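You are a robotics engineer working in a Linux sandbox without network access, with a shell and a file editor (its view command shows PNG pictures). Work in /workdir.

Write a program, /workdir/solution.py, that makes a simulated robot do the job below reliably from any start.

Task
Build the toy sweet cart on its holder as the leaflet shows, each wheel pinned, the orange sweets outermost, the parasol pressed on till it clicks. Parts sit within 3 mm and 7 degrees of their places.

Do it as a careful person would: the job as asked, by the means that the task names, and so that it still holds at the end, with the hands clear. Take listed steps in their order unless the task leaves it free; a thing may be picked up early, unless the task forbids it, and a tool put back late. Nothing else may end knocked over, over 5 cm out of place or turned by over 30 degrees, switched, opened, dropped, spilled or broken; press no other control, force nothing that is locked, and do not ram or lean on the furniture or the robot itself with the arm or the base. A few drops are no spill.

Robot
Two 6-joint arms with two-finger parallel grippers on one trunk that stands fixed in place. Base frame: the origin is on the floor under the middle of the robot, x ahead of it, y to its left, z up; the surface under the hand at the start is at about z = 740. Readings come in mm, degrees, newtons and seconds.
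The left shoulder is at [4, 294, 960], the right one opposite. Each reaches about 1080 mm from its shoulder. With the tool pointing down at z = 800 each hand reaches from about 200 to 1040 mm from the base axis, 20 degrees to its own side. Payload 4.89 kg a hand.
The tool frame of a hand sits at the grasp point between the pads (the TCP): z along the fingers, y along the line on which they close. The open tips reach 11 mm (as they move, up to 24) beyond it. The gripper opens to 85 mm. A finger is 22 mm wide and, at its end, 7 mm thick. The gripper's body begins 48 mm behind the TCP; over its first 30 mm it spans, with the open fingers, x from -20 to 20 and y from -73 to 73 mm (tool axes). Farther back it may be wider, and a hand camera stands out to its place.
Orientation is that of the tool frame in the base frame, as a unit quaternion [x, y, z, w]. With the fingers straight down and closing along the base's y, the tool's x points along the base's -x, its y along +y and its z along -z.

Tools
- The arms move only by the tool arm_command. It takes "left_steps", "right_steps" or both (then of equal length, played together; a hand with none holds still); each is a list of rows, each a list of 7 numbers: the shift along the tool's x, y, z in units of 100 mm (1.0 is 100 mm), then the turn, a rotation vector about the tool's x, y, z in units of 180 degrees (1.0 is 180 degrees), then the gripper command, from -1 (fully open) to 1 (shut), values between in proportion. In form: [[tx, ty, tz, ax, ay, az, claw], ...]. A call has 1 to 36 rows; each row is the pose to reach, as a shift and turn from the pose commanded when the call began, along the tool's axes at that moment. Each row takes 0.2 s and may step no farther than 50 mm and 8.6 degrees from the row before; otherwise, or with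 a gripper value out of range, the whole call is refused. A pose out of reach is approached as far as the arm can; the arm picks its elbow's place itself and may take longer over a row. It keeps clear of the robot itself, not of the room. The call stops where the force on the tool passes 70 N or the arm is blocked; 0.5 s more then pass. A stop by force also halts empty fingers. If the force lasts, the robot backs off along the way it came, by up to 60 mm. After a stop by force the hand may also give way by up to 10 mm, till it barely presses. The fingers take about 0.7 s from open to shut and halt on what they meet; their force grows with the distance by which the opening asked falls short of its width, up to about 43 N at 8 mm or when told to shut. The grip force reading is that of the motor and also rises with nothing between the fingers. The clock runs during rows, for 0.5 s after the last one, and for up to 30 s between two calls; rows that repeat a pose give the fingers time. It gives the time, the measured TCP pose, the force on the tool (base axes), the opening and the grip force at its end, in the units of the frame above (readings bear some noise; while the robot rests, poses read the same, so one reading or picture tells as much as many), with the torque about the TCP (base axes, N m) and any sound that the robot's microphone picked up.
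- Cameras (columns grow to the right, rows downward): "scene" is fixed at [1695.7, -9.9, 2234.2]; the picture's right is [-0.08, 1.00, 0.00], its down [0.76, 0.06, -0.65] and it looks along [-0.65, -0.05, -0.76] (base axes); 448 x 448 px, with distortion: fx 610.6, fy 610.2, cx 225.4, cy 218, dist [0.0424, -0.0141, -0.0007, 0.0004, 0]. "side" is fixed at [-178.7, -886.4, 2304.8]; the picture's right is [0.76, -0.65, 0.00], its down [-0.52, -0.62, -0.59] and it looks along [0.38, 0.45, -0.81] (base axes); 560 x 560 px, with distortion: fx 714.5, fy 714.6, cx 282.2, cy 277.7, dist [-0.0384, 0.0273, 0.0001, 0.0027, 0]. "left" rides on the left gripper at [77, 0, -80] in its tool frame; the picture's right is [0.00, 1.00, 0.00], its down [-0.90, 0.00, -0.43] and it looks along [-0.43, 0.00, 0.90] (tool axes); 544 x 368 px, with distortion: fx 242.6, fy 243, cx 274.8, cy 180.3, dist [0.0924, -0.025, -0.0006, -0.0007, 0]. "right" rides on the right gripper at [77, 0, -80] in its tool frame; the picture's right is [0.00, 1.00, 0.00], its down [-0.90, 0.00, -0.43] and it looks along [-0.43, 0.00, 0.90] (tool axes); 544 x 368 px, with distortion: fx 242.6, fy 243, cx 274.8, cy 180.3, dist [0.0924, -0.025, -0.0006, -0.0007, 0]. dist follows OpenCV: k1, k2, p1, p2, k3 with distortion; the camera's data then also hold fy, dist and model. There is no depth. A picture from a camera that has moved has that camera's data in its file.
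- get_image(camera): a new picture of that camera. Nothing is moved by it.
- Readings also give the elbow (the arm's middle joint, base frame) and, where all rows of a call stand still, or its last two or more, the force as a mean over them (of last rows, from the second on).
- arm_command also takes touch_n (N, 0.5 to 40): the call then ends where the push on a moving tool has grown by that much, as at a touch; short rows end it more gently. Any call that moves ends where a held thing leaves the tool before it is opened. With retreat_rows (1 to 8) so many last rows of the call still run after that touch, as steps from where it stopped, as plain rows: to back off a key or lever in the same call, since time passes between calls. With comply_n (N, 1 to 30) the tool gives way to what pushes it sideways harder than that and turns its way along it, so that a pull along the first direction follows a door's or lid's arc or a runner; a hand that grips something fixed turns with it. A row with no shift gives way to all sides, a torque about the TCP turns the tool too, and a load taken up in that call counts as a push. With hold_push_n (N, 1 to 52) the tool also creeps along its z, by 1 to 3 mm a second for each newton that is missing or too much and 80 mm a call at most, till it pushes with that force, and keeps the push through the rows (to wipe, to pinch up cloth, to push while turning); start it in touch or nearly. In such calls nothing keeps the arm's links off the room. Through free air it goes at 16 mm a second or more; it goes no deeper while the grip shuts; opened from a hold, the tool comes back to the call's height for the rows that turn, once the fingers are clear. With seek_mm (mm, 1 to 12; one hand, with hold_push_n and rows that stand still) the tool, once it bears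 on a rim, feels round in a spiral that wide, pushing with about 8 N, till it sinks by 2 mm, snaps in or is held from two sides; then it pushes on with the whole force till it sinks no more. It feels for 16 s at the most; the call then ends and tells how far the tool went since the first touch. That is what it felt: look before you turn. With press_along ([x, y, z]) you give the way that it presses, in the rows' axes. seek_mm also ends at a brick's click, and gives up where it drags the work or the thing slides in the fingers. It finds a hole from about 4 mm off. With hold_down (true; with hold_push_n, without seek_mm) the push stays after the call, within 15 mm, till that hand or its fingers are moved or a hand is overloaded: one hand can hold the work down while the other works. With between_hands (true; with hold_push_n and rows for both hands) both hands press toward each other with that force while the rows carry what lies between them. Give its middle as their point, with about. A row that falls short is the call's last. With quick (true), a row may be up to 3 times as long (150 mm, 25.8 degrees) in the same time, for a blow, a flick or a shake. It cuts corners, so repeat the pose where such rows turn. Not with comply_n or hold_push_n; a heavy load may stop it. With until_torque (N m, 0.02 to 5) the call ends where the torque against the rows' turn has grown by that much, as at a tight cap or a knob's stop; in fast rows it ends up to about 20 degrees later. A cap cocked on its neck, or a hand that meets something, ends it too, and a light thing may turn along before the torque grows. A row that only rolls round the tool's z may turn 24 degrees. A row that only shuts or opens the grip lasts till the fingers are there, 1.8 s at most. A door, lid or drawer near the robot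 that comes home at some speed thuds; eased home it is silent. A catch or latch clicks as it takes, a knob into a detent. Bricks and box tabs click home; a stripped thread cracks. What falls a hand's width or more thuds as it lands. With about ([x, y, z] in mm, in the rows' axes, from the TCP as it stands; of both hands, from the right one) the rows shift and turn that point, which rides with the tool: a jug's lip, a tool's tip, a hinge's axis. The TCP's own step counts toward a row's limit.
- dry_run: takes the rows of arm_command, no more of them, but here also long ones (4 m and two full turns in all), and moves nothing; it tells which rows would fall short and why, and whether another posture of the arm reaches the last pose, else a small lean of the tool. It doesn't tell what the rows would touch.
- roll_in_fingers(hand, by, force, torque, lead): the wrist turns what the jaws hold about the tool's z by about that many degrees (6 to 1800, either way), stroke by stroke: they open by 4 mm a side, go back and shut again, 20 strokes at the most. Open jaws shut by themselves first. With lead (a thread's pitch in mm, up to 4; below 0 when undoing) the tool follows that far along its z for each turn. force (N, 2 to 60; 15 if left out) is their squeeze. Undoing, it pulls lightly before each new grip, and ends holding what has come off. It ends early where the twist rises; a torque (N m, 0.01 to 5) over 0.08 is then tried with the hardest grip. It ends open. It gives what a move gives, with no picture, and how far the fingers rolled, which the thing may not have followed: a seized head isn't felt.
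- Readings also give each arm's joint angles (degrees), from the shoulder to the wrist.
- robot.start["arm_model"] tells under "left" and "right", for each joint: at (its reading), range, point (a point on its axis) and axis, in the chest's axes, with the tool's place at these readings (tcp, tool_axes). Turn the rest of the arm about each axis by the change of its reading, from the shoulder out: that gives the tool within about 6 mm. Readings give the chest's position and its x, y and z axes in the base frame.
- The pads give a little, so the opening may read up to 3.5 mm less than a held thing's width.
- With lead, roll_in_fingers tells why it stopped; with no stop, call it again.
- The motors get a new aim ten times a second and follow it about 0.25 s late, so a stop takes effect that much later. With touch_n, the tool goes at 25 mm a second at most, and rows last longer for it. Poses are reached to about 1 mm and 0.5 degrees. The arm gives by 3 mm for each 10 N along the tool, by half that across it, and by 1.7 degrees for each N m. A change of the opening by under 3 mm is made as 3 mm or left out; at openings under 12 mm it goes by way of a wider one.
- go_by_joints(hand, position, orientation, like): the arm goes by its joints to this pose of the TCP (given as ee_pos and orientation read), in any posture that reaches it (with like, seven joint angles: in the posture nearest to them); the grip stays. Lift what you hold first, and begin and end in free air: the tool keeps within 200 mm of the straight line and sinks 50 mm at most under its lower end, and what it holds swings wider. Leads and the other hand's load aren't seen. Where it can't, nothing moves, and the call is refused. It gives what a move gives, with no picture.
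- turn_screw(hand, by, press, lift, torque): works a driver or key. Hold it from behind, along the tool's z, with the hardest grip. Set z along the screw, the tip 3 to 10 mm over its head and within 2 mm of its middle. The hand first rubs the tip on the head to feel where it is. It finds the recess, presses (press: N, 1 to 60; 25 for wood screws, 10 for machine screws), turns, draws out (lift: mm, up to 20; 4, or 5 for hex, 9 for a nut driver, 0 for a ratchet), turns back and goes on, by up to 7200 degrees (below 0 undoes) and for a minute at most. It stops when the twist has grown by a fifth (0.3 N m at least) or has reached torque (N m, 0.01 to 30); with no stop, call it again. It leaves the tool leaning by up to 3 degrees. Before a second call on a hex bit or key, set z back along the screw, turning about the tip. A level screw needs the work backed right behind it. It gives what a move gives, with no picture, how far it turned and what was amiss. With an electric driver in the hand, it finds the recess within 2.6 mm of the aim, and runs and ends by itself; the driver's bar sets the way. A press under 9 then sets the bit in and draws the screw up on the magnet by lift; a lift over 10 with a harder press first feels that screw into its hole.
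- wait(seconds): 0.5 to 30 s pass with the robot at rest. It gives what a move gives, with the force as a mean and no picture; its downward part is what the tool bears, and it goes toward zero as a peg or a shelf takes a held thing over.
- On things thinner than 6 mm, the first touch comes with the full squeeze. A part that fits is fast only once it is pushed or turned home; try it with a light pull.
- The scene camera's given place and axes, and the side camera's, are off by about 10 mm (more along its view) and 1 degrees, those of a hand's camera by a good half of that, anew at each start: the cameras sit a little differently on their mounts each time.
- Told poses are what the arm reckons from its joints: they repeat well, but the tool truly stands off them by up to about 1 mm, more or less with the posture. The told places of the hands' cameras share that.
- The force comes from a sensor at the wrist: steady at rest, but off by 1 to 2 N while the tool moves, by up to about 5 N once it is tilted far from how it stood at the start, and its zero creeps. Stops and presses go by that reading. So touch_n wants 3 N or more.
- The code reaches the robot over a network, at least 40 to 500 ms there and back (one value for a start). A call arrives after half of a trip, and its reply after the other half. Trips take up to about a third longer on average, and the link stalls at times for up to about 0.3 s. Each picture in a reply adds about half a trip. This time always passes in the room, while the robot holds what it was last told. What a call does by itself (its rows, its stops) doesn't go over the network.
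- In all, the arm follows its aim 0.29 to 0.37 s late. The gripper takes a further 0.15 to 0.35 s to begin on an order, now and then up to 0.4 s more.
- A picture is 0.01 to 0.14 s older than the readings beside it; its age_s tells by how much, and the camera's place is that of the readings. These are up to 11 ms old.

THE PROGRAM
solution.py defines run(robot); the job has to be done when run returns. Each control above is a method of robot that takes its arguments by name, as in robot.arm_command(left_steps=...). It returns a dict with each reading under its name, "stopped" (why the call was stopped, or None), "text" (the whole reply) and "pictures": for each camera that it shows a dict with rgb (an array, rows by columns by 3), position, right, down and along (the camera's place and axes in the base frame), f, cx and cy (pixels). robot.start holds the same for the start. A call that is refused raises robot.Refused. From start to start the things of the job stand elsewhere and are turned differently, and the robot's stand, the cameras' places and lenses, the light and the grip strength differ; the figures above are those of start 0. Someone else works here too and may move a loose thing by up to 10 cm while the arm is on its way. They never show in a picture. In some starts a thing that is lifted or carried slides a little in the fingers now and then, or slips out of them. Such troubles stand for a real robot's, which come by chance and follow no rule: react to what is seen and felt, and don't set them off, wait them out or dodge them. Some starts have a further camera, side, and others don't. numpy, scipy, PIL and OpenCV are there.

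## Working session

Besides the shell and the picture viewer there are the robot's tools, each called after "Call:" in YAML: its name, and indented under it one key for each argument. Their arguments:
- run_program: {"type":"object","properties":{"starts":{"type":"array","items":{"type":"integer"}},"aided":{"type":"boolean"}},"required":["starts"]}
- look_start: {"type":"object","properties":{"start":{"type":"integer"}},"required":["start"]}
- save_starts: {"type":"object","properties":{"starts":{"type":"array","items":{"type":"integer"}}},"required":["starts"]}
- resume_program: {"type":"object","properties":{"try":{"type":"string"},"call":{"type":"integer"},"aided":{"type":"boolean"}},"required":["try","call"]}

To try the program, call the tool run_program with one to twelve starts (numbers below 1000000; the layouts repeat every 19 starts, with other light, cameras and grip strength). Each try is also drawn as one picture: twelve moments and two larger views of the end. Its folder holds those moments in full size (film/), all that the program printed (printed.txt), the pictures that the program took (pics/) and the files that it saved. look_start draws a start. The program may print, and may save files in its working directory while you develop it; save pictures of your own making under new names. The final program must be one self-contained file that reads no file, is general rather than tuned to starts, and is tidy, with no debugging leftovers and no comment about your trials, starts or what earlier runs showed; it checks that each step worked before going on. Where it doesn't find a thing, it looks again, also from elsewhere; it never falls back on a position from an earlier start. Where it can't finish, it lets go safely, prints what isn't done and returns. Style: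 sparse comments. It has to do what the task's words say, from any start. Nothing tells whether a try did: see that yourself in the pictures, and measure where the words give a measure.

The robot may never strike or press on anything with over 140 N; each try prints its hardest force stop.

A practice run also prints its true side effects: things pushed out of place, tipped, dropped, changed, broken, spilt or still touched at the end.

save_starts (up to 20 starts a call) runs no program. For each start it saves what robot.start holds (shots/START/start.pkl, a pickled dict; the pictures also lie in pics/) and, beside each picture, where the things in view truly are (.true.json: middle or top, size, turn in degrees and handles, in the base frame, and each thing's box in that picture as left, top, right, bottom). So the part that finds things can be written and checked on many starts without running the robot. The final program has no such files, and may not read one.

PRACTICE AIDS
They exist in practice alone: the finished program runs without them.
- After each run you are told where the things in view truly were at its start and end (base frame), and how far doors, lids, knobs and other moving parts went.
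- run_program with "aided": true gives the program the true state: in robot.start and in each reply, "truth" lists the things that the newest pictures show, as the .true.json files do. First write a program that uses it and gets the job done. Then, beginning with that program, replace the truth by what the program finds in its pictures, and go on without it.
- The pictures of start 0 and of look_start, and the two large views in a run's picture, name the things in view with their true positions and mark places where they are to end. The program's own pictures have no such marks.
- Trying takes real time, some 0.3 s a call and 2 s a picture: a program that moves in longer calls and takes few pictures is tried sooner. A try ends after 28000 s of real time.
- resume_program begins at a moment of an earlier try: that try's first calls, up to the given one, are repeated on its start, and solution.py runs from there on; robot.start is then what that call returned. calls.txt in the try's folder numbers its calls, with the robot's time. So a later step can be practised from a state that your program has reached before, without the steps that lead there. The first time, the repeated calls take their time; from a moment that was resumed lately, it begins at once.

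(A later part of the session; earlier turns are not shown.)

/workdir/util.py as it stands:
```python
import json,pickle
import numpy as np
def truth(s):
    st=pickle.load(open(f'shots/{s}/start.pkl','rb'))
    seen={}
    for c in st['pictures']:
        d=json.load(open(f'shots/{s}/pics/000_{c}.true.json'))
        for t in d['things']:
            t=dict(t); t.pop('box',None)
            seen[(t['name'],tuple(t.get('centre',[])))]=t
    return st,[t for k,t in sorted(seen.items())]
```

```bash
cd /workdir && cat src/c_sight.py; cat dev/env.py
```

```text
# ---------------------------------------------------------------- pictures

# Hue band in degrees and saturation band.
BANDS = {
    "striped": (-62, 70, 0.3, 1.0), "red": (-10, 7, 0.45, 1.0), "orange": (9, 22, 0.68, 1.0),
    "coral": (0, 14, 0.35, 1.0), "bronze": (20, 36, 0.68, 1.0),
    "brown": (12, 31, 0.28, 0.9), "wood": (27, 52, 0.2, 0.64), "brass": (34, 60, 0.56, 1.0),
    "green": (90, 155, 0.35, 1.0), "blue": (203, 235, 0.42, 1.0)}


def ramp(x, zero, one):
    return np.clip((x - zero) / (one - zero), 0, 1)


def likeness(hsv, paint):
    """How well colours fit a paint, 0 to 1. Brightness is in units of the table's."""
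    hue, saturation, value = hsv[..., 0], hsv[..., 1], hsv[..., 2]
    best = 0
    for name in paint.split("+"):
        if name == "white":
            like = ramp(saturation, 0.3, 0.2) * ramp(value, 1.15, 1.7)
        elif name == "plaster":
            like = ramp(saturation, 0.33, 0.23) * ramp(value, 0.5, 0.9)
        elif name == "table":
            like = ramp(saturation, 0.35, 0.25) * ramp(value, 2.0, 1.6)
        else:
            low, high, pale, full = BANDS[name]
            off = np.abs((hue - (low + high) / 2 + 180) % 360 - 180) - (high - low) / 2
            like = (ramp(off, 4, -1) * ramp(saturation, pale - 0.1, pale + 0.02)
                    * ramp(saturation, full + 0.08, full) * ramp(value, 0.15, 0.35))
        best = np.maximum(best, like)
    return best


def to_hsv(rgb):
    return cv2.cvtColor(np.ascontiguousarray(rgb, np.float32), cv2.COLOR_RGB2HSV)


class View:
    """An undistorted, colour-balanced picture of a hand's camera."""

    def __init__(self, picture, hand):
        self.hand, self.opening = hand, hand.opening
        self.f, self.centre = picture["f"], np.array([picture["cx"], picture["cy"]])
        self.size = picture["rgb"].shape[1::-1]
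        self.lens = np.array([[self.f, 0, self.centre[0]], [0, self.f, self.centre[1]], [0, 0, 1]])
        told = self.lens.copy()
        told[1, 1] = picture.get("fy", self.f)
        maps = cv2.initUndistortRectifyMap(told, np.array(picture.get("dist", [0.0] * 5)), None, self.lens,
                                           self.size, cv2.CV_32FC1)
        rgb = cv2.remap(picture["rgb"], *maps, cv2.INTER_CUBIC).astype(np.float32)
        self.frame = cv2.erode(cv2.remap(np.ones(rgb.shape[:2], np.uint8), *maps, cv2.INTER_NEAREST),
                               np.ones((7, 7)), borderValue=0)
        u, _, v = np.linalg.svd(np.c_[picture["right"], picture["down"], picture["along"]])
        self.tool = pose(picture["position"], u @ v) @ inv(hand.told_mount)
        self.mask_fingers()
        grey = rgb[::3, ::3][self.free[::3, ::3]]
        grey = grey[np.ptp(grey, axis=1) < 0.35 * grey.max(1)]
        grey = grey[grey[:, 1] <= 1.8 * np.percentile(grey[:, 1], 25)] if len(grey) > 100 else np.full((1, 3), 60.0)
        grey = np.maximum(np.median(grey, axis=0), 5)
        if hand.balance is None:
            hand.balance = np.array([0.97, 1, 1.03]) * grey[1] / grey
        top = rgb.max(2, keepdims=True)
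        glare = 1 + 0.7 * ramp(top, 200, 255)
        rgb = (rgb * hand.balance / grey[1]).astype(np.float32)
        top = rgb.max(2, keepdims=True)
        self.rgb = np.maximum(top - (top - rgb) * glare, 0)
        self.maps = {}
        self.trued = False

    @property
    def pose(self):
        return self.tool @ self.hand.mount

    def mask_fingers(self):
        fingers = np.zeros(self.frame.shape, np.uint8)
        for corners, mirror in itertools.product(Gripper(self.opening + 1).corners[:8], (1, -1)):
            self.paint_over(fingers, apply(inv(self.hand.mount), corners * (1, mirror, 1)))
        grown = 5 if self.hand.calibrated else 45
        self.free = self.frame > cv2.dilate(fingers, np.ones((grown, grown)))

    def paint_over(self, image, points):
        if points[:, 2].max() > 15:
            cv2.fillConvexPoly(image, cv2.convexHull(self.pixels(points).round().astype(np.int32)), 1)

    def pixels(self, points):
        return points[:, :2] / np.maximum(points[:, 2:], 5) * self.f + self.centre

    def shows(self, uv):
        ok = (uv > 0).all(1) & (uv < np.array(self.size) - 1).all(1)
        ok[ok] = self.free[uv[ok, 1].astype(int), uv[ok, 0].astype(int)]
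        return ok

    def like(self, paint):
        if paint not in self.maps:
            hsv = to_hsv(cv2.GaussianBlur(self.rgb, (0, 0), 0.6))
            like = likeness(hsv, paint)
            if paint == "plaster":
                ground = cv2.morphologyEx(cv2.blur(hsv[..., 2], (7, 7)), cv2.MORPH_OPEN, np.ones((61, 61)))
                like *= ramp(hsv[..., 2] / (ground + 0.05), 1.25, 1.7)
            self.maps[paint] = (like * 255).astype(np.uint8)
        return self.maps[paint] / np.float32(255)

    def sample(self, uv):
        uv = uv.astype(np.float32)
        return cv2.remap(self.rgb, uv[..., 0], uv[..., 1], cv2.INTER_LINEAR)

    def hiders(self, shape, place, others):
        """Those of the other things that may stand in front of this one."""
        eye = self.pose[:3, 3]
        to = apply(place, shape.middle) - eye
        found = []
        for other in others:
            past = other.centre - eye
            spread = np.arcsin(np.minimum([shape.radius / norm(to), other.shape.radius / norm(past)], 1)).sum()
            if norm(past) - other.shape.radius < norm(to) + shape.radius \
                    and angle_between(to, past) < np.degrees(spread):
                found.append(other)
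        return found

    def share_seen(self, shape, place, others):
        points = apply(place, shape.core[:24])
        q = apply(inv(self.pose), points)
        ok = (q[:, 2] > 30) & self.shows(self.pixels(q))
        for other in self.hiders(shape, place, others) if ok.any() else ():
            back = inv(other.place)
            ok &= ~(other.shape.entry(apply(back, self.pose[:3, 3]), apply(back, points)) < 1).any(1)
        return ok.mean()

    def edges(self, shape, place, reach, hiders=(), spacing=None):
        """Looks across the shape's outline for its edges.

        Returns points, their gradients (pixels per mm), the edges' offsets and their strengths.
        """
        camera = self.pose
        to_camera = inv(camera) @ place
        size = shape.radius / max(norm(apply(to_camera, shape.middle)), 30) * self.f
        outline = shape.outline(to_camera, self, spacing or float(np.clip(size / 14, 1.5, 4)))
        if outline is None:
            return None
        i, j, t, normal, paint, solid = outline
        points = shape.points[i] + (shape.points[j] - shape.points[i]) * t[:, None]
        q = apply(to_camera, points)
        uv = self.pixels(q)
        ok = self.shows(uv + 2 * normal) & self.shows(uv - 2 * normal)
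        points, q, uv, normal, paint, solid = (a[ok] for a in (points, q, uv, normal, paint, solid))
        if len(q) < 4:
            return None
        beside = q + np.c_[normal, np.zeros(len(q))] * q[:, 2:] / self.f * (solid >= 0)[:, None]
        before = 1 - 1.2 / norm(q, axis=1)[:, None]
        back = inv(to_camera)
        entry = shape.entry(back[:3, 3], apply(back, beside))
        hidden = (entry < before) | (np.isfinite(entry) & (shape.paints == paint[:, None]) & (solid >= 0)[:, None])
        ok = ~(hidden & (np.arange(entry.shape[1]) != solid[:, None])).any(1)
        for other in hiders:
            back = inv(other.place) @ camera
            if ok.any():
                ok[ok] = ~(other.shape.entry(back[:3, 3], apply(back, beside[ok])) < before[ok]).any(1)
        points, q, uv, normal, paint, solid = (a[ok] for a in (points, q, uv, normal, paint, solid))
        if len(q) < 4:
            return None
        steps = np.arange(-reach - 2, reach + 2.01, 0.5)
        line = uv[:, None] + steps[None, :, None] * normal[:, None]
        along = normal[:, None, ::-1] * (0.6, -0.6)
        colours = (self.sample(line + along) + self.sample(line - along)) / 2
        hsv, like = to_hsv(colours), np.zeros(colours.shape[:2])
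        for name in set(paint):
            like[paint == name] = likeness(hsv[paint == name], name)
        metal = paint == "brass"
        colours[metal] *= 3 / (norm(colours[metal], axis=2, keepdims=True) + 1)
        slope = norm(colours[:, 4:] - colours[:, :-4], axis=2)
        contrast = slope[:, 1:-1] / (norm(colours[:, 5:-1] + colours[:, 1:-5], axis=2) / 2 + 0.7)
        same = like[:, 6:] * (solid >= 0)[:, None] * np.where(
            (paint == "plaster")[:, None], 1.5 * ramp(hsv[:, 6:, 2] / (hsv[:, :-6, 2] + 0.01), 0.75, 1), 1)
        strength = (np.minimum(contrast / 0.22, 1) * np.maximum(like[:, :-6], like[:, 1:-5]) * (1 - 0.6 * same)
                    * (slope[:, 1:-1] >= slope[:, :-2]) * (slope[:, 1:-1] > slope[:, 2:]))
        steps = steps[3:-3]
        k = (strength * (1 + contrast) * np.exp(-0.7 * (steps / reach) ** 2)).argmax(1)
        n = np.arange(len(k))
        a, b, c = slope[n, k], slope[n, k + 1], slope[n, k + 2]
        offset = steps[k] + np.clip(0.25 * (a - c) / np.minimum(a - 2 * b + c, -1e-6), -0.25, 0.25)
        gradient = np.c_[normal, -(normal * q[:, :2]).sum(1) / q[:, 2]] * self.f / q[:, 2:]
        return apply(place, points), gradient @ camera[:3, :3].T, offset, strength[n, k]


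class Fit:
    """The place of a shape that agrees best with some views.

    The shape may shift and turn about the axes of the frame by about the given spreads (mm, degrees).
    """

    def __init__(self, shape, place, views, spreads, reaches=(5, 3, 2, 1.5), frame=None, others=()):
        self.shape, self.start, self.place = shape, place, place
        self.frame = pose(apply(place, shape.middle)) if frame is None else frame
        self.prior = np.diag(1 / np.square(np.array(spreads, float)))
        self.change = np.zeros(6)
        self.views = [(v, v.hiders(shape, place, others)) for v in views]
        self.refine(reaches)

    def refine(self, reaches):
        for reach in reaches:
            rows, offsets, weights, good, seen = [np.zeros((0, 6))], [[]], [[]], [], []
            for view, hiders in self.views:
                found = view.edges(self.shape, self.place, reach, hiders)
                if found is None:
                    continue
                points, gradient, offset, strength = found
                points, gradient = apply(inv(self.frame), points) - self.change[:3], gradient @ self.frame[:3, :3]
                rows.append(np.c_[gradient, np.radians(np.cross(points, gradient))])
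                offsets.append(offset)
                weights.append(strength * min(1, 60 / len(offset)))
                good.append((np.minimum(strength * 1.5, 1) * ramp(np.abs(offset), 1.8, 0.9)).sum())
                seen.append(len(offset))
            rows, offsets, weights = np.vstack(rows), np.concatenate(offsets), np.concatenate(weights)
            step, scale = np.zeros(6), max(reach / 3, 0.5)
            for widen in (3, 1.5, 1, 1):
                w = weights / (1 + ((offsets - rows @ step) / (scale * widen)) ** 2) / scale ** 2
                self.information = (rows.T * w) @ rows
                step = np.linalg.solve(self.information + self.prior, rows.T @ (w * offsets) - self.prior @ self.change)
            self.change += step
            self.place = self.frame @ twist(self.change) @ inv(self.frame) @ self.start
            self.seen = sum(seen)
            self.score = sum(good) / (self.seen + 5)
        return self


def view_pose(target, distance, azimuth, elevation):
    """A tool pose from which the camera sees the target ahead, clear of the fingers."""
    tool = turn(Z, azimuth) @ turn(Y, elevation - 76) @ DOWNWARD
    ray = turn(Z, azimuth)[:3, :3] @ (np.cos(np.radians(elevation)), 0, -np.sin(np.radians(elevation)))
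    return moved(tool, target - distance * ray - (tool @ MOUNT)[:3, 3])
import glob,pickle,json,time,os,sys
os.chdir('/workdir'); sys.path.insert(0,'/workdir')
for _f in sorted(glob.glob('/workdir/src/*.py')): exec(compile(open(_f).read(),_f,'exec'),globals())
np.set_printoptions(suppress=True,precision=2,linewidth=200)
class Fake:
    def __init__(s,start): s.start=start
def start_of(n): return pickle.load(open(f'shots/{n%19}/start.pkl','rb'))
exec(open('/workdir/dev/draw.py').read())
def survey_of(n):
    d=pickle.load(open(f'data/survey{n}.pkl','rb')); r=Fake(d['start']); H={k:Hand(r,k) for k in('left','right')}
    V=[]
    for e in d['log']:
        h=H[e['hand']]; h.opening=e['opening']; v=View(e['pic'],h); v.tag=e['tag']; V.append(v)
    return H,V
def loaded(n):
    H,V=survey_of(n); c=pickle.load(open('data/cal.pkl','rb'))[n]
    for h,m in zip(H.values(),c): h.mount=m; h.calibrated=True
    for v in V: v.mask_fingers()
    C=c[2] if c[2][0,0]>0 else c[2]@turn(Z,180)
    return H,V,Thing(CHASSIS,C)
from util import truth as _truth
TN={'cart wheel':WHEEL,'brass linchpin':PIN,'long cart board':LONG,'short cart board':SHORT,'orange plaster sweet':ORANGE,'white plaster sweet':WHITE}
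def true_parts(n):
    import re
    return [(TN[t['name']],np.array(t['centre']),t['yaw']) for t in _truth(n%19)[1] if t['name'] in TN and 'centre' in t]
KINDS={k.name:k for k in (CHASSIS,)+FIXTURES+PARTS}
def world_of(s): return [Thing(KINDS[k],p) for k,p in pickle.load(open(f'data/world{s}.pkl','rb'))]
def true_place(k,cen,yaw):
    if k is PIN: return pose(cen)@turn(Z,yaw)@turn(X,90)@shift(z=-2)
    if k is WHEEL: return pose(cen)@turn(Z,yaw)@(turn(Y,-90) if cen[2]>760 else pose())
    if k in(ORANGE,WHITE): return shift(cen[0],cen[1],TABLE)
    return shift(cen[0],cen[1],cen[2]-16)@turn(Z,yaw)
exec(open('/workdir/dev/dims.py').read())
def log(*a): pass
```

```bash
cd /workdir && cat src/f_plan.py
```

```text
# ---------------------------------------------------------------- grasps and seats

class Grasp:
    """A tool pose in the part's frame. Only a true grasp holds the part well enough to fit it.

    A skew grasp spans more than the part's width, and turns the part as the fingers shut.
    Rest is the number of the rest in which this grasp can set the part down.
    """

    def __init__(self, tool, width, cost, true, span=None, settled=None, rest=0):
        self.tool, self.width, self.cost, self.true, self.rest = tool, width, cost, true, rest
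        self.span = width if span is None else span
        self.load = inv(tool if settled is None else settled)


def over(x, low, lean, yaw, width):
    """The tool over a spot along x, with the pads' lowest corner this low."""
    edge = 11 * np.clip(lean / 40, -1, 1)
    height = low + (11 - abs(edge)) * abs(np.sin(np.radians(lean)))
    return shift(x, 0, height) @ turn(Z, yaw) @ turn(Y, lean) @ shift(-edge, 0, fingertip(width)) @ DOWNWARD


def grasps(place, width, spots, low, leans, yaw=0, true=True, cost=0.0):
    return [Grasp(inv(place) @ over(x, low, lean, yaw, width) @ turn(Z, roll), width, cost + abs(x - spots[0]) / 20, true)
            for x, lean, roll in itertools.product(spots, leans, (0, 180))]


def workable(tools):
    """Which of some tool poses point down enough, and close nearly level."""
    return (tools[:, 2, 2] < -0.39) & (np.abs(tools[:, 2, 1]) < 0.55)


def upright(kind, place):
    """The same place, with a round part spun so that its x points up."""
    if kind.round and abs(place[2, 2]) < 0.95:
        return place @ turn(Z, heading(place[2, :2]))
    return place


def with_rests(kind, choice):
    """Notes for each grasp the first of the part's rests in which it can set the part down."""
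    for grasp in choice:
        corners = gripper(round(grasp.width + 8)).corners.reshape(-1, 3)
        grasp.rest = None
        for k, rest in reversed(list(enumerate(kind.rests))):
            tools = upright(kind, rest.place) @ np.array(kind.turns) @ grasp.tool
            lows = (np.c_[tools[:, 2, 0], -np.abs(tools[:, 2, 1]), tools[:, 2, 2]] @ corners.T).min(1) + tools[:, 2, 3]
            if (workable(tools) & (lows > 0.7)).any():
                grasp.rest = k
    return choice


@cache
def makeshift_grasps(kind):
    """A wide spread of grasps that just serve to draw a part out of a tight place."""
    # rest, yaw, width, range of spots, range of heights, most skew, most bank, cost, number
    sweet = [(0, 0, 30, (0, 0), (2, 11), 8, 20, 1, 150), (1, 0, 30, (-20, -15), (2, 8), 45, 0, 1, 200)]
    families = {
        PIN: [(0, 0, 12, (-13, -4), (1.2, 1.6), 48, 5, 1, 1800)], ORANGE: sweet, WHITE: sweet,
        SHORT: [(0, 0, 9, (-21, 21), (3, 22), 50, 0, 1, 1200), (0, 90, 56, (0, 0), (3, 22), 15, 0, 3, 600),
                (2, 0, 32, (-19, 19), (1.2, 1.6), 30, 0, 1, 300)],
        LONG: [(0, 0, 9, (-67, 67), (3, 22), 35, 0, 1, 1800), (2, 0, 32, (-67, 67), (1.2, 1.6), 25, 0, 1, 400)]}
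    found, random = end_to_end_grasps() if kind is PIN else [], np.random.default_rng(0)
    for k, face, width, spots, lows, most, bank, cost in (f[:-1] for f in families.get(kind, ()) for _ in range(f[-1])):
        rest, x = kind.rests[k].place, random.uniform(*spots)
        skew, roll = random.uniform(-most, most), random.uniform(-bank, bank) * random.integers(2)
        lean = 66 * random.uniform() ** 0.6 * random.choice((-1, 1))
        settled = over(0, random.uniform(*lows), lean, face, width) @ turn(Z, roll + 180 * (lean < random.uniform(-40, 40)))
        settled = moved(settled, (x, 0, (width / 2 + 13) * abs(settled[2, 1])))
        tool = shift(x) @ turn(Z, skew) @ shift(-x) @ settled
        between = apply(inv(tool) @ rest, kind.shape.skin(1.5))
        between = between[(np.abs(between[:, 0]) < 12) & (between[:, 2] < fingertip(width) + 1), 1]
        if len(between) > 30:
            tool, span = tool @ shift(y=(between.min() + between.max()) / 2), max(np.ptp(between), width)
            found.append(Grasp(inv(rest) @ tool, width, cost + abs(skew) / 15 + abs(roll) / 6, False, span,
                               inv(rest) @ settled, k))
    return found


def wheel_grasps():
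    """Those are better in which the camera sees the wheel's face, and so its height."""
    found = (grasps(lying(28), 56, (0,), 16, (0, 12, -12, 25, -25, 45, -45))
             + grasps(shift(z=11), 56, (0,), 2, (45, 35, 55), cost=1)
             + grasps(shift(z=11), 56, (0,), 2, (0, 20), true=False))
    for grasp in found:
        grasp.cost += 2.5 * ramp(abs(grasp.tool[2, :3] @ unit(MOUNT[:3, 3])), 0.6, 0.4)
    return found


def board_grasps(spots):
    return grasps(pose(), 9, spots, 15, (0, 20, -20, 40, -40, 55, -55))


def sweet_grasps():
    return (grasps(pose(), 30, (0,), 9, (0, 20, 40, 55, 65))
            + grasps(lying(15.1), 30, (-21,), 3, (-45, -35, -55), cost=1)
            + grasps(lying(15.1), 30, (-17,), 3, EITHER_WAY, true=False, cost=1))


def flat_grasps(board, spots):
    """Across a board that lies flat; those that lean can stand it on its end."""
    return grasps(board.rests[2].place, 32, spots, 1.5, (45, -45, 35, -35, 55, -55, 0, 20, -20), true=False, cost=1)


def end_to_end_grasps():
    """For a pin that lies across the only way to it."""
    rest, found = PIN.rests[0].place, []
    for lean, skew, roll in itertools.product((20, 35, 45, 52, 58, 64), (0, 5, -5, 10, -10), (0, 180)):
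        for way in (1, -1):
            tool = over(-way * max(lean - 45, 0) / 8, 1.2, way * lean, 0, 30) @ turn(Z, roll)
            tool = shift(8) @ turn(Z, skew) @ shift(-10) @ turn(Z, 90) @ tool
            found.append(Grasp(inv(rest) @ tool, 30, 3 + abs(skew) / 5, False, 31))
    return found


EITHER_WAY = (0, 25, -25, 45, -45, 60, -60)
GRASPS = {
    WHEEL: wheel_grasps(),
    PIN: (grasps(lying(6), 12, (-12,), 1.5, (-45, -38, -52))
          + grasps(lying(6), 12, (-8,), 1.5, EITHER_WAY, true=False)),
    SHORT: (board_grasps((0, 16, -16)) + grasps(pose(), 56, (0,), 15, EITHER_WAY, 90, cost=2)
            + grasps(turn(Z, 90) @ SHORT.rests[2].place, 56, (10,), 1.5, (45,), cost=2) + flat_grasps(SHORT, (0, 18.7, -18.7))),
    LONG: board_grasps((0, 25, -25, 45, -45, 62, -62)) + flat_grasps(LONG, (9.3, -9.3, 27.8, -27.8, 46.3, -46.3, 64.8, -64.8)),
    ORANGE: sweet_grasps(), WHITE: sweet_grasps(),
    POLE: (grasps(pose(), 12, (0,), POLE_LENGTH - 24, (0, 20, 40))
           + grasps(lying(6), 12, (-POLE_LENGTH + 25,), 1.5, (-45, -35, -55), cost=1)
           + grasps(lying(6), 12, (-POLE_LENGTH / 2,), 1.5, EITHER_WAY, true=False)),
    PARASOL: grasps(pose(), 15, (0,), 26, (0, 15))}
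GRASPS = {kind: with_rests(kind, choice) for kind, choice in GRASPS.items()}


class Seat:
    """Where a part belongs on the chassis. It comes in along its own z, by this depth."""

    def __init__(self, kind, place, depth, play=1.0):
        self.kind, self.place, self.depth, self.play = kind, place, depth, play
        self.travel = depth + 7
        self.lift = 1.3 if kind is WHEEL else 0
        self.part = None


def leaflet_steps():
    corners = list(itertools.product((-1, 1), repeat=2))
    return [
        [Seat(WHEEL, shift(s * AXLE[0], side * 66.3, AXLE[1]) @ turn(Z, -90 * side) @ lying(0), 41, 2) for s, side in corners],
        [Seat(PIN, shift(s * AXLE[0], side * PIN_HOLE, AXLE[1] + 6), 13, 1.4) for s, side in corners],
        [Seat(SHORT, shift(s * 92, 0, DECK - 7) @ turn(Z, 90), 7) for s in (-1, 1)],
        [Seat(kind, shift(s * x, 0, DECK - 7), 7) for kind, x in ((WHITE, 30), (ORANGE, 64)) for s in (-1, 1)],
        [Seat(LONG, shift(0, s * 37, DECK - 7), 7) for s in (-1, 1)],
        [Seat(POLE, shift(z=DECK - 7), 21)],
        [Seat(PARASOL, shift(z=177.2), 14.5, 1.5)]]


# ---------------------------------------------------------------- keeping clear

FAR = 32.0
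ROOMY = 22.0
TIGHT = 1.2
ARM_RADIUS = 60.0


def crowding(gaps):
    return (np.maximum(8 - gaps, 0) ** 2).sum() / 8


def along_chain(chain, count=5):
    t = np.linspace(0, 1, count)[:, None, None]
    return (chain[:-1] * (1 - t) + chain[1:] * t).reshape(-1, 3)


class Room:
    """The things that a hand has to keep clear of. A load is a Thing placed in the tool frame."""

    def __init__(self, things, spare=4):
        self.spare = spare
        points = np.vstack([apply(t.place, t.kind.skin) for t in things] + [np.zeros((1, 3))])
        self.points = np.ascontiguousarray(points.T, np.float32)
        self.tree = cKDTree(points, balanced_tree=False)
        self.middle = next((t.place[1, 3] for t in things if t.kind is CHASSIS), 0.0)

    def within(self, frame, low, high):
        """The points near a box in a frame, as three rows of coordinates in that frame."""
        back = inv(frame).astype(np.float32)
        points = back[:3, :3] @ self.points + back[:3, 3:]
        near = (points > np.float32(low - FAR)[:, None]) & (points < np.float32(high + FAR)[:, None])
        return points[:, near[0] & near[1] & near[2]]

    def gaps(self, hand, tool, opening, load=None):
        """The room left round the fingers, round the rest of the arm and round the load."""
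        links, up = gripper(round(opening)), tool[2, :3]
        heights = tool[2, 3] - TABLE + (links.corners @ (up[0], -abs(up[1]), up[2])).min(1)
        if heights.min() < 0.7 or not hand.reaches(tool, self.spare):
            return np.zeros(3)
        near = self.within(tool, np.array([-57, -75, -150]), np.array([99, 75, 24]))
        links = np.minimum(links.distances(near), heights + 6) - links.margin
        arm = along_chain(hand.posture(tool)[1])
        arm = min(self.tree.query(arm, distance_upper_bound=ARM_RADIUS + FAR)[0].min(),
                  arm[:, 2].min() - TABLE, 780 - np.abs(arm[:, 1] - self.middle).max()) - ARM_RADIUS
        carried = FAR if load is None else self.gap_round(load.shape, tool @ load.place)
        return np.minimum([links[:3].min(), min(links[3:].min(), arm), carried], FAR)

    def gap_round(self, shape, place):
        near = self.within(place, shape.points.min(0), shape.points.max(0)).T
        lowest = apply(place, shape.points)[:, 2].min() - TABLE
        return min(shape.distance(near).min() if len(near) else FAR, lowest + 8)

    def sweep(self, hand, tool, legs, opening, load=None):
        """The least gaps along some straight legs, or None if they are too tight."""
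        least = self.gaps(hand, tool, opening, load)
        needed, gaps = np.array([TIGHT, TIGHT, min(TIGHT, least[2] - 0.4)]), least
        for leg in legs:
            left = norm(leg)
            while left > 0 and (least >= needed).all():
                step = min(left, max(gaps.min(), 4))
                tool, left = moved(tool, unit(leg) * step), left - step
                gaps = self.gaps(hand, tool, opening, load)
                least = np.minimum(least, gaps)
        return least if (least >= needed).all() else None

    def way_out(self, hand, tool, opening, load=None):
        """The cost and the legs of the best way from a pose up into free air, or None."""
        back = -tool[:3, 2]
        ways = [[65 * back], [30 * back], []]
        if load is not None:
            ways = [[], [65 * back]]
        ways += [[3 * Z, length * turn(Z, heading(back) + a)[:3, 0]]
                 for length in (35, 70, 110) for a in (0, 25, -25, 50, -50, 90, -90)]
        floor, best = crowding(self.gaps(hand, tool, opening, load)), None
        for k, legs in enumerate(ways):
            if best is not None and best[0] < floor + 0.07 * k + 0.3:
                break
            legs = legs + [Z * max(TABLE + 150 - tool[2, 3] - sum(leg[2] for leg in legs), 20)]
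            gaps = self.sweep(hand, tool, legs, opening, load)
            if gaps is not None and (best is None or crowding(gaps) + 0.07 * k < best[0]):
                best = crowding(gaps) + 0.07 * k, legs
        return best

    def route(self, hand, start, end, opening, load=None):
        """Poses from one free pose to another, straight or over the top; or None."""
        def lifted(tool, height, pulls):
            inward = unit((hand.base - tool[:3, 3]) * (1, 1, 0))
            for pull in pulls:
                leg = Z * max(height - tool[2, 3], 0) + inward * pull
                if not leg.any() or self.sweep(hand, tool, [leg], opening, load) is not None:
                    return moved(tool, leg)
            return None

        for pulls, height in itertools.product(((0, 50, 110), (-90, 0), (160, 0)), (0, 930, 990, 1060, 1130)):
            a, b = lifted(start, height, pulls), lifted(end, height, pulls)
            if a is None or b is None:
                continue
            rise, fall = ([] if np.array_equal(p, q) else hand.line(p, q) for p, q in ((start, a), (b, end)))
            midway = shift(520, (a[1, 3] + b[1, 3]) / 2, max(a[2, 3], b[2, 3])) @ DOWNWARD
            for corners in () if rise is None or fall is None else ([a, b], [a, midway, b]):
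                lines = [hand.line(p, q) for p, q in zip(corners, corners[1:])]
                if None not in lines and all(self.gaps(hand, p, opening, load).min() >= ROOMY for p in [a] + sum(lines, [])):
                    return rise + sum(lines, []) + fall
        return None


# ---------------------------------------------------------------- planning a move

def cheapest(options, limit=np.inf, enough=3):
    """Options are pairs of a least cost and a function that returns (cost, result) or None."""
    best = None
    for floor, work_out in sorted(options, key=lambda option: option[0])[:30]:
        if floor >= limit - 0.4 or (enough <= 0 and floor >= limit - 2.5):
            break
        found = work_out()
        enough -= found is not None
        if found is not None and found[0] < limit:
            best, limit = found, found[0]
    return best


class Stop:
    """A pose at which the hand takes or leaves a part, with its ways up, empty and loaded."""

    def __init__(self, place, grasp, opening, rise, empty, loaded):
        self.place, self.grasp, self.opening = place, grasp, opening
        self.tool = place @ grasp.tool
        self.rise, self.empty, self.loaded = rise, empty, loaded
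        self.top = moved(self.tool, rise + sum(loaded))


class Site:
    """The stops at one place of a part. It leaves by rise before it is free to go any way."""

    def __init__(self, kind, place, others, rise=np.zeros(3), seated=False):
        self.kind, self.place, self.rise, self.seated = kind, upright(kind, place), rise, seated
        self.room = Room(others)
        self.with_part = Room(others + [Thing(kind, place)])
        self.places = self.place @ np.array(kind.turns[:24 if seated else None])
        self.known, self.starts = {}, {}

    def options(self, hand, grasp):
        if (hand, grasp) not in self.starts:
            found = []
            tools = self.places @ grasp.tool
            tips = tools[:, 2, 3] + tools[:, 2, 2] * fingertip(grasp.width) - np.abs(tools[:, 2, :2]) @ (11, grasp.width / 2 + 9)
< truncated lines 303-333 >
...empty[1], loaded[1]))

        if (hand, grasp) not in self.known:
            options = sorted(self.options(hand, grasp), key=lambda option: option[0])[:5]
            self.known[hand, grasp] = cheapest([(o[0], partial(work_out, *o)) for o in options], enough=1)
        return self.known[hand, grasp]


class Move:
    """Takes a part to a seat, or aside, or to where it pushes another part along."""

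    def __init__(self, hand, part, take, leave, seat=None, pushed=None, push=None):
        self.hand, self.part, self.take, self.leave = hand, part, take, leave
        self.seat, self.pushed, self.push = seat, pushed, push


def without(things, *gone):
    return [t for t in things if t not in gone]


def site_of(part, things):
    others = without(things, part)
    if part.seat is not None:
        return Site(part.kind, part.place, others, part.place[:3, 2] * part.seat.travel)
    racked = any(overlap(part, t) > 0.01 for t in others if nested(t, part))
    return Site(part.kind, part.place, others, Z * 26.0 * racked)


def in_the_way(part, seat, chassis):
    place = chassis.place @ seat.place
    return any(Room([part]).gap_round(seat.kind.shape, place @ shift(z=z)) < 6 for z in np.linspace(0, seat.travel, 4)
               if norm(part.centre - place[:3, 3]) < 200)


class Planner:
    """Plans moves among things that stand still. The first thing is the chassis."""

    def __init__(self, hands, things):
        self.hands, self.things, self.chassis = hands, things, things[0]
        self.loose = [t for t in things if t.kind in PARTS and (t.seat is None or t.seat.part is not t)]
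        self.goals, self.sites = {}, {}

    def site(self, part):
        if part not in self.sites:
            self.sites[part] = site_of(part, self.things)
        return self.sites[part]

    def linked(self, part, hand, take, leave):
        """Whether there is a way from the one stop to the other."""
        load = Thing(part.kind, take.grasp.load)
        return self.site(part).room.route(hand, take.top, leave.top, take.grasp.width, load) is not None

    def goal(self, seat, part):
        """The site of a seat once the part is picked up; None while another is in the way."""
        place = self.chassis.place @ seat.place
        near = part if norm(part.centre - place[:3, 3]) < 220 else None
        if (seat, near) not in self.goals:
            others = without(self.things, near)
            blocked = any(in_the_way(t, seat, self.chassis) for t in without(self.loose, near))
            self.goals[seat, near] = None if blocked else Site(seat.kind, place, others, place[:3, 2] * seat.travel, True)
        return self.goals[seat, near]

    def effort(self, part, site, hand, grasp):
        across = max(hand.side * (self.chassis.place[1, 3] - site.place[1, 3]), 0)
        return grasp.cost + 1.5 * part.failures.count((hand, grasp)) + across / 150

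    def direct(self, part, seats, limit=np.inf, site=None):
        """The cost and the move that takes a part to one of the seats; or None."""
        def work_out(hand, grasp, seat, cost):
            take = site.best(hand, grasp)
            leave = take and self.goal(seat, part).best(hand, grasp)
            if leave and self.linked(part, hand, take[1], leave[1]):
                return cost + take[0] + leave[0], Move(hand, part, take[1], leave[1], seat)
            return None

        site, options = site or self.site(part), []
        for hand, grasp, seat in itertools.product(self.hands, GRASPS[part.kind], seats):
            cost = self.effort(part, site, hand, grasp)
            goal = grasp.true and seat.kind is part.kind and cost + site.floor(hand, grasp) < limit and self.goal(seat, part)
            if goal:
                cost += norm(site.place[:2, 3] - goal.place[:2, 3]) / 400
                options.append((cost + site.floor(hand, grasp) + goal.floor(hand, grasp),
                                partial(work_out, hand, grasp, seat, cost)))
        return cheapest(options, limit)

    def takes(self, part):
        """For each hand the cost and the stop of the best way to take a part, the cheapest first."""
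        def work_out(hand, grasp, cost):
            take = site.best(hand, grasp)
            return take and (cost + take[0], hand, take[1])

        def best(hand, choice):
            costs = [(grasp, self.effort(part, site, hand, grasp) + 2.5 * grasp.rest) for grasp in choice if grasp.rest is not None]
            return cheapest([(cost + site.floor(hand, grasp), partial(work_out, hand, grasp, cost)) for grasp, cost in costs])

        site = self.site(part)
        found = [best(hand, GRASPS[part.kind]) for hand in self.hands]
        if not any(take and take[0] < 6 for take in found):
            found += [best(hand, makeshift_grasps(part.kind)) for hand in self.hands]
        return sorted(filter(None, found), key=lambda take: take[0])

    def free_spots(self, part, shunned):
        """Spots on the table, off the chassis and clear of other things, the handiest first."""
        grid = np.stack(np.meshgrid(np.arange(-180, 200, 20), np.arange(-480, 481, 20)), -1).reshape(-1, 2)
        grid = grid[np.abs(grid).max(1) > 150 + part.shape.radius] + self.chassis.place[:2, 3]
        clear = cKDTree(self.site(part).room.points[:2].T).query(grid)[0] - part.shape.radius
        worth = np.minimum(clear, 70) - 0.1 * norm(grid - part.centre[:2], axis=1) - 1000 * (clear < 12)
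        worth -= 0.15 * np.abs(grid[:, 1] - self.chassis.place[1, 3]) + 0.3 * np.maximum(440 - grid[:, 0], 0)
        for thing in shunned:
            worth -= np.maximum(200 + part.shape.radius - norm(grid - thing.centre[:2], axis=1), 0)
        while worth.max() > -500:
            spot = grid[worth.argmax()]
            worth[norm(grid - spot, axis=1) < 90] = -1000
            yield spot

    def aside(self, part, seats=(), takes=None, shunned=()):
        """The cost and the move that sets a part down where it is easy to take to one of the seats."""
        best, others = None, without(self.things, part)
        for k, spot in enumerate(itertools.islice(self.free_spots(part, shunned), 8)):
            takes = self.takes(part) if takes is None else takes
            if not takes or (best is not None and best[0] < takes[0][0] + 5 + 2 * k + 7 * bool(seats)):
                break
            rests = [part.kind.rests[k] for k in {take.grasp.rest for _, _, take in takes}]
            for place in (turn(Z, yaw) @ rest.place for rest in rests for yaw in range(0, rest.period or 1, 45)):
                site = Site(part.kind, shift(*spot, TABLE) @ place, others)
                leaves = [(cost + leave[0], Move(hand, part, take, leave[1])) for cost, hand, take in takes
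                          for leave in [site.best(hand, take.grasp)] if leave]
                if leaves:
                    cost, move = min(leaves, key=lambda leave: leave[0])
                    limit = np.inf if best is None else best[0]
                    onward = self.direct(part, seats, limit - cost, site) if seats else (0,)
                    if onward and cost + onward[0] < limit and self.linked(part, move.hand, move.take, move.leave):
                        best = cost + onward[0], move
        return best

    def bare_takes(self, part):
        return Planner(self.hands, without(self.things, *without(self.loose, part))).takes(part)

    def unblocking_move(self, part):
        """Sets aside a loose part that makes this one hard to take; or None."""
        def room_left(things):
            gaps = Room(things).sweep(hand, stop.tool, stop.empty, stop.opening)
            return 0 if gaps is None else gaps.min()

        cost = min((take[0] for take in self.takes(part)), default=np.inf)
        for bare_cost, hand, stop in self.bare_takes(part) if cost > 8 else ():
            for blocker in sorted(without(self.loose, part), key=lambda t: norm(t.centre - part.centre))[:6]:
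                if bare_cost < cost - 4 and blocker.asides < 3 and room_left([blocker]) < min(room_left([]) - 0.5, 6):
                    takes = [take for take in self.takes(blocker) if take[0] < cost - 2]
                    found = self.aside(blocker, takes=takes, shunned=[part])
                    if found:
                        return found[1]
        return None

    def strokes(self, part, room):
        """Where a long board may start and how it may move to push a part into the open; the best first."""
        def openness(spot):
            low, high = room.tree.query([(*spot[:2], TABLE + height) for height in (60, 170)])[0]
            return min(low, 50) + 0.5 * min(high, 90) + 0.5 * min(norm((spot - self.chassis.centre)[:2]), 190)

        heart, found = apply(part.place, part.shape.core).mean(0), []
        for yaw, side, reach in itertools.product(range(0, 360, 10), (1, -1), (4, 10, 20)):
            frame = shift(*heart[:2], TABLE + 1.5) @ turn(Z, yaw)
            behind = (apply(inv(frame) @ part.place, part.shape.points)[:, 1] * side).max() + 7.5
            start = frame @ shift(LONG.shape.points[:, 0].max() - reach, side * behind)
            for slant in np.radians((0, 25, 50)) if room.gap_round(LONG.shape, start) > 2 else ():
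                for length in range(10, 91, 10):
                    push = frame[:3, :3] @ (-np.sin(slant), -side * np.cos(slant), 0) * length
                    if min(room.gap_round(LONG.shape, moved(start, push)), room.gap_round(part.shape, moved(part.place, push))) < 2:
                        break
                    gain = openness(heart + push * (1 - slant / 3)) - openness(heart)
                    found += [(gain + min(reach, 10) / 2, start, push)] * int(gain > 8)
        return sorted(found, key=lambda stroke: -stroke[0])

    def raking_move(self, part):
        """Pushes a part out from under the cart with the end of a long board; or None."""
        ends = [grasp for grasp in GRASPS[LONG] if grasp.true and abs(grasp.tool[0, 3]) > 45]
        for board in (t for t in without(self.loose, part) if t.kind is LONG):
            room, others = Room(without(self.things, board, part)), without(self.things, board)
            takes = [(hand, take[1]) for hand, grasp in itertools.product(self.hands, ends)
                     for take in [self.site(board).best(hand, grasp)]
                     if take and take[0] < 8 and (hand, grasp) not in board.failures]
            for _, start, push in self.strokes(part, room)[:400] if takes else ():
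                for (hand, take), flip in itertools.product(takes, LONG.turns):
                    grasp, load = take.grasp, Thing(LONG, take.grasp.load)
                    tool = start @ flip @ grasp.tool
                    if room.sweep(hand, moved(tool, push), [-push], grasp.width, load) is None:
                        continue
                    way_in = Room(others).way_out(hand, tool, grasp.width, load)
                    if way_in and room.way_out(hand, moved(tool, push), grasp.width, load):
                        leave = Stop(start @ flip, grasp, take.opening, np.zeros(3), way_in[1], way_in[1])
                        if self.linked(board, hand, take, leave):
                            return Move(hand, board, take, leave, pushed=part, push=push)
        return None

    def freeing_move(self, part, seats):
        """A move toward getting a part out of a tight place; or None."""
        seats = [seat for seat in seats if seat.kind is part.kind]
        buried = not self.bare_takes(part) or (norm(part.centre - self.chassis.centre) < 150 and len(part.failures) % 4 == 3)
        move = self.raking_move(part) if buried else self.unblocking_move(part)
        found = None if move else self.aside(part, seats) or self.aside(part)
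        return found[1] if found else move

    def next_move(self, seats):
        """The best move toward filling one of the seats: straight there, or making way for that."""
        parts = [t for t in self.loose if any(seat.kind is t.kind for seat in seats)]
        best = None
        for part in sorted(parts, key=lambda t: norm(t.centre - self.chassis.centre))[::-1]:
            best = self.direct(part, seats, best[0] if best else np.inf) or best
        for part in parts if best is None or best[0] > 15 else ():
            found = self.aside(part, seats)
            if found and (best is None or found[0] < best[0] + 3 - 4 * part.asides):
                best = found
                break
        if best:
            return (best[0] > 15 and self.unblocking_move(best[1].part)) or best[1]
        blockers = [t for t in self.loose if any(in_the_way(t, seat, self.chassis) for seat in seats)]
        stuck = (self.freeing_move(part, seats) for part in blockers + parts if part in blockers or not self.takes(part))
        shifts = (self.aside(part) for part in parts if part.asides < 3)
        return (next(filter(None, stuck), None) or self.clearing_move(parts, seats)
                or next(filter(None, shifts), (0, None))[1])

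    def clearing_move(self, parts, seats):
        """Sets aside the loose part that is nearest to one of these parts or seats."""
        spots = [t.centre for t in parts] + [apply(self.chassis.place, seat.place[:3, 3]) for seat in seats]
        away = {t: min(norm(t.centre - spot) + 999 * np.array_equal(t.centre, spot) for spot in spots) - t.shape.radius
                for t in self.loose if t.asides < 3}
        for blocker in sorted((t for t in away if away[t] < 150), key=away.get):
            found = self.aside(blocker, shunned=without(parts, blocker) + [self.chassis])
            if found:
                return found[1]
        return None

    def early_move(self, steps):
        """A move for a part that is in the way of a wheel, or that would be shut in by its turn."""
        needs = []
        for part in self.loose:
            if part.asides or len(part.failures) > 5 or norm(part.centre - self.chassis.centre) > 230:
                continue
            k = next(k for k, seats in enumerate(steps) if any(seat.kind is part.kind for seat in seats))
            earlier = [seat for seats in steps[:k + 1] for seat in seats if seat.part is None]
            gone = {seat.kind for seats in steps[:k] for seat in seats}
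            later = Planner(self.hands, [t for t in self.things if t.seat or t.kind not in gone]
                            + [Thing(seat.kind, self.chassis.place @ seat.place) for seat in earlier]).takes(part)
            blocks = any(in_the_way(part, seat, self.chassis) for seat in earlier if seat.kind is WHEEL)
            if blocks or not later or later[0][0] > 4:
                now = min((take[0] for take in self.takes(part)), default=np.inf)
                if blocks or not later or later[0][0] > now + 1.5:
                    needs.append((now, part, [seat for seat in steps[k] if seat.part is None]))
        moves = (self.freeing_move(part, seats) for _, part, seats in sorted(needs, key=lambda need: need[0]))
        return next(filter(None, moves), None)
```

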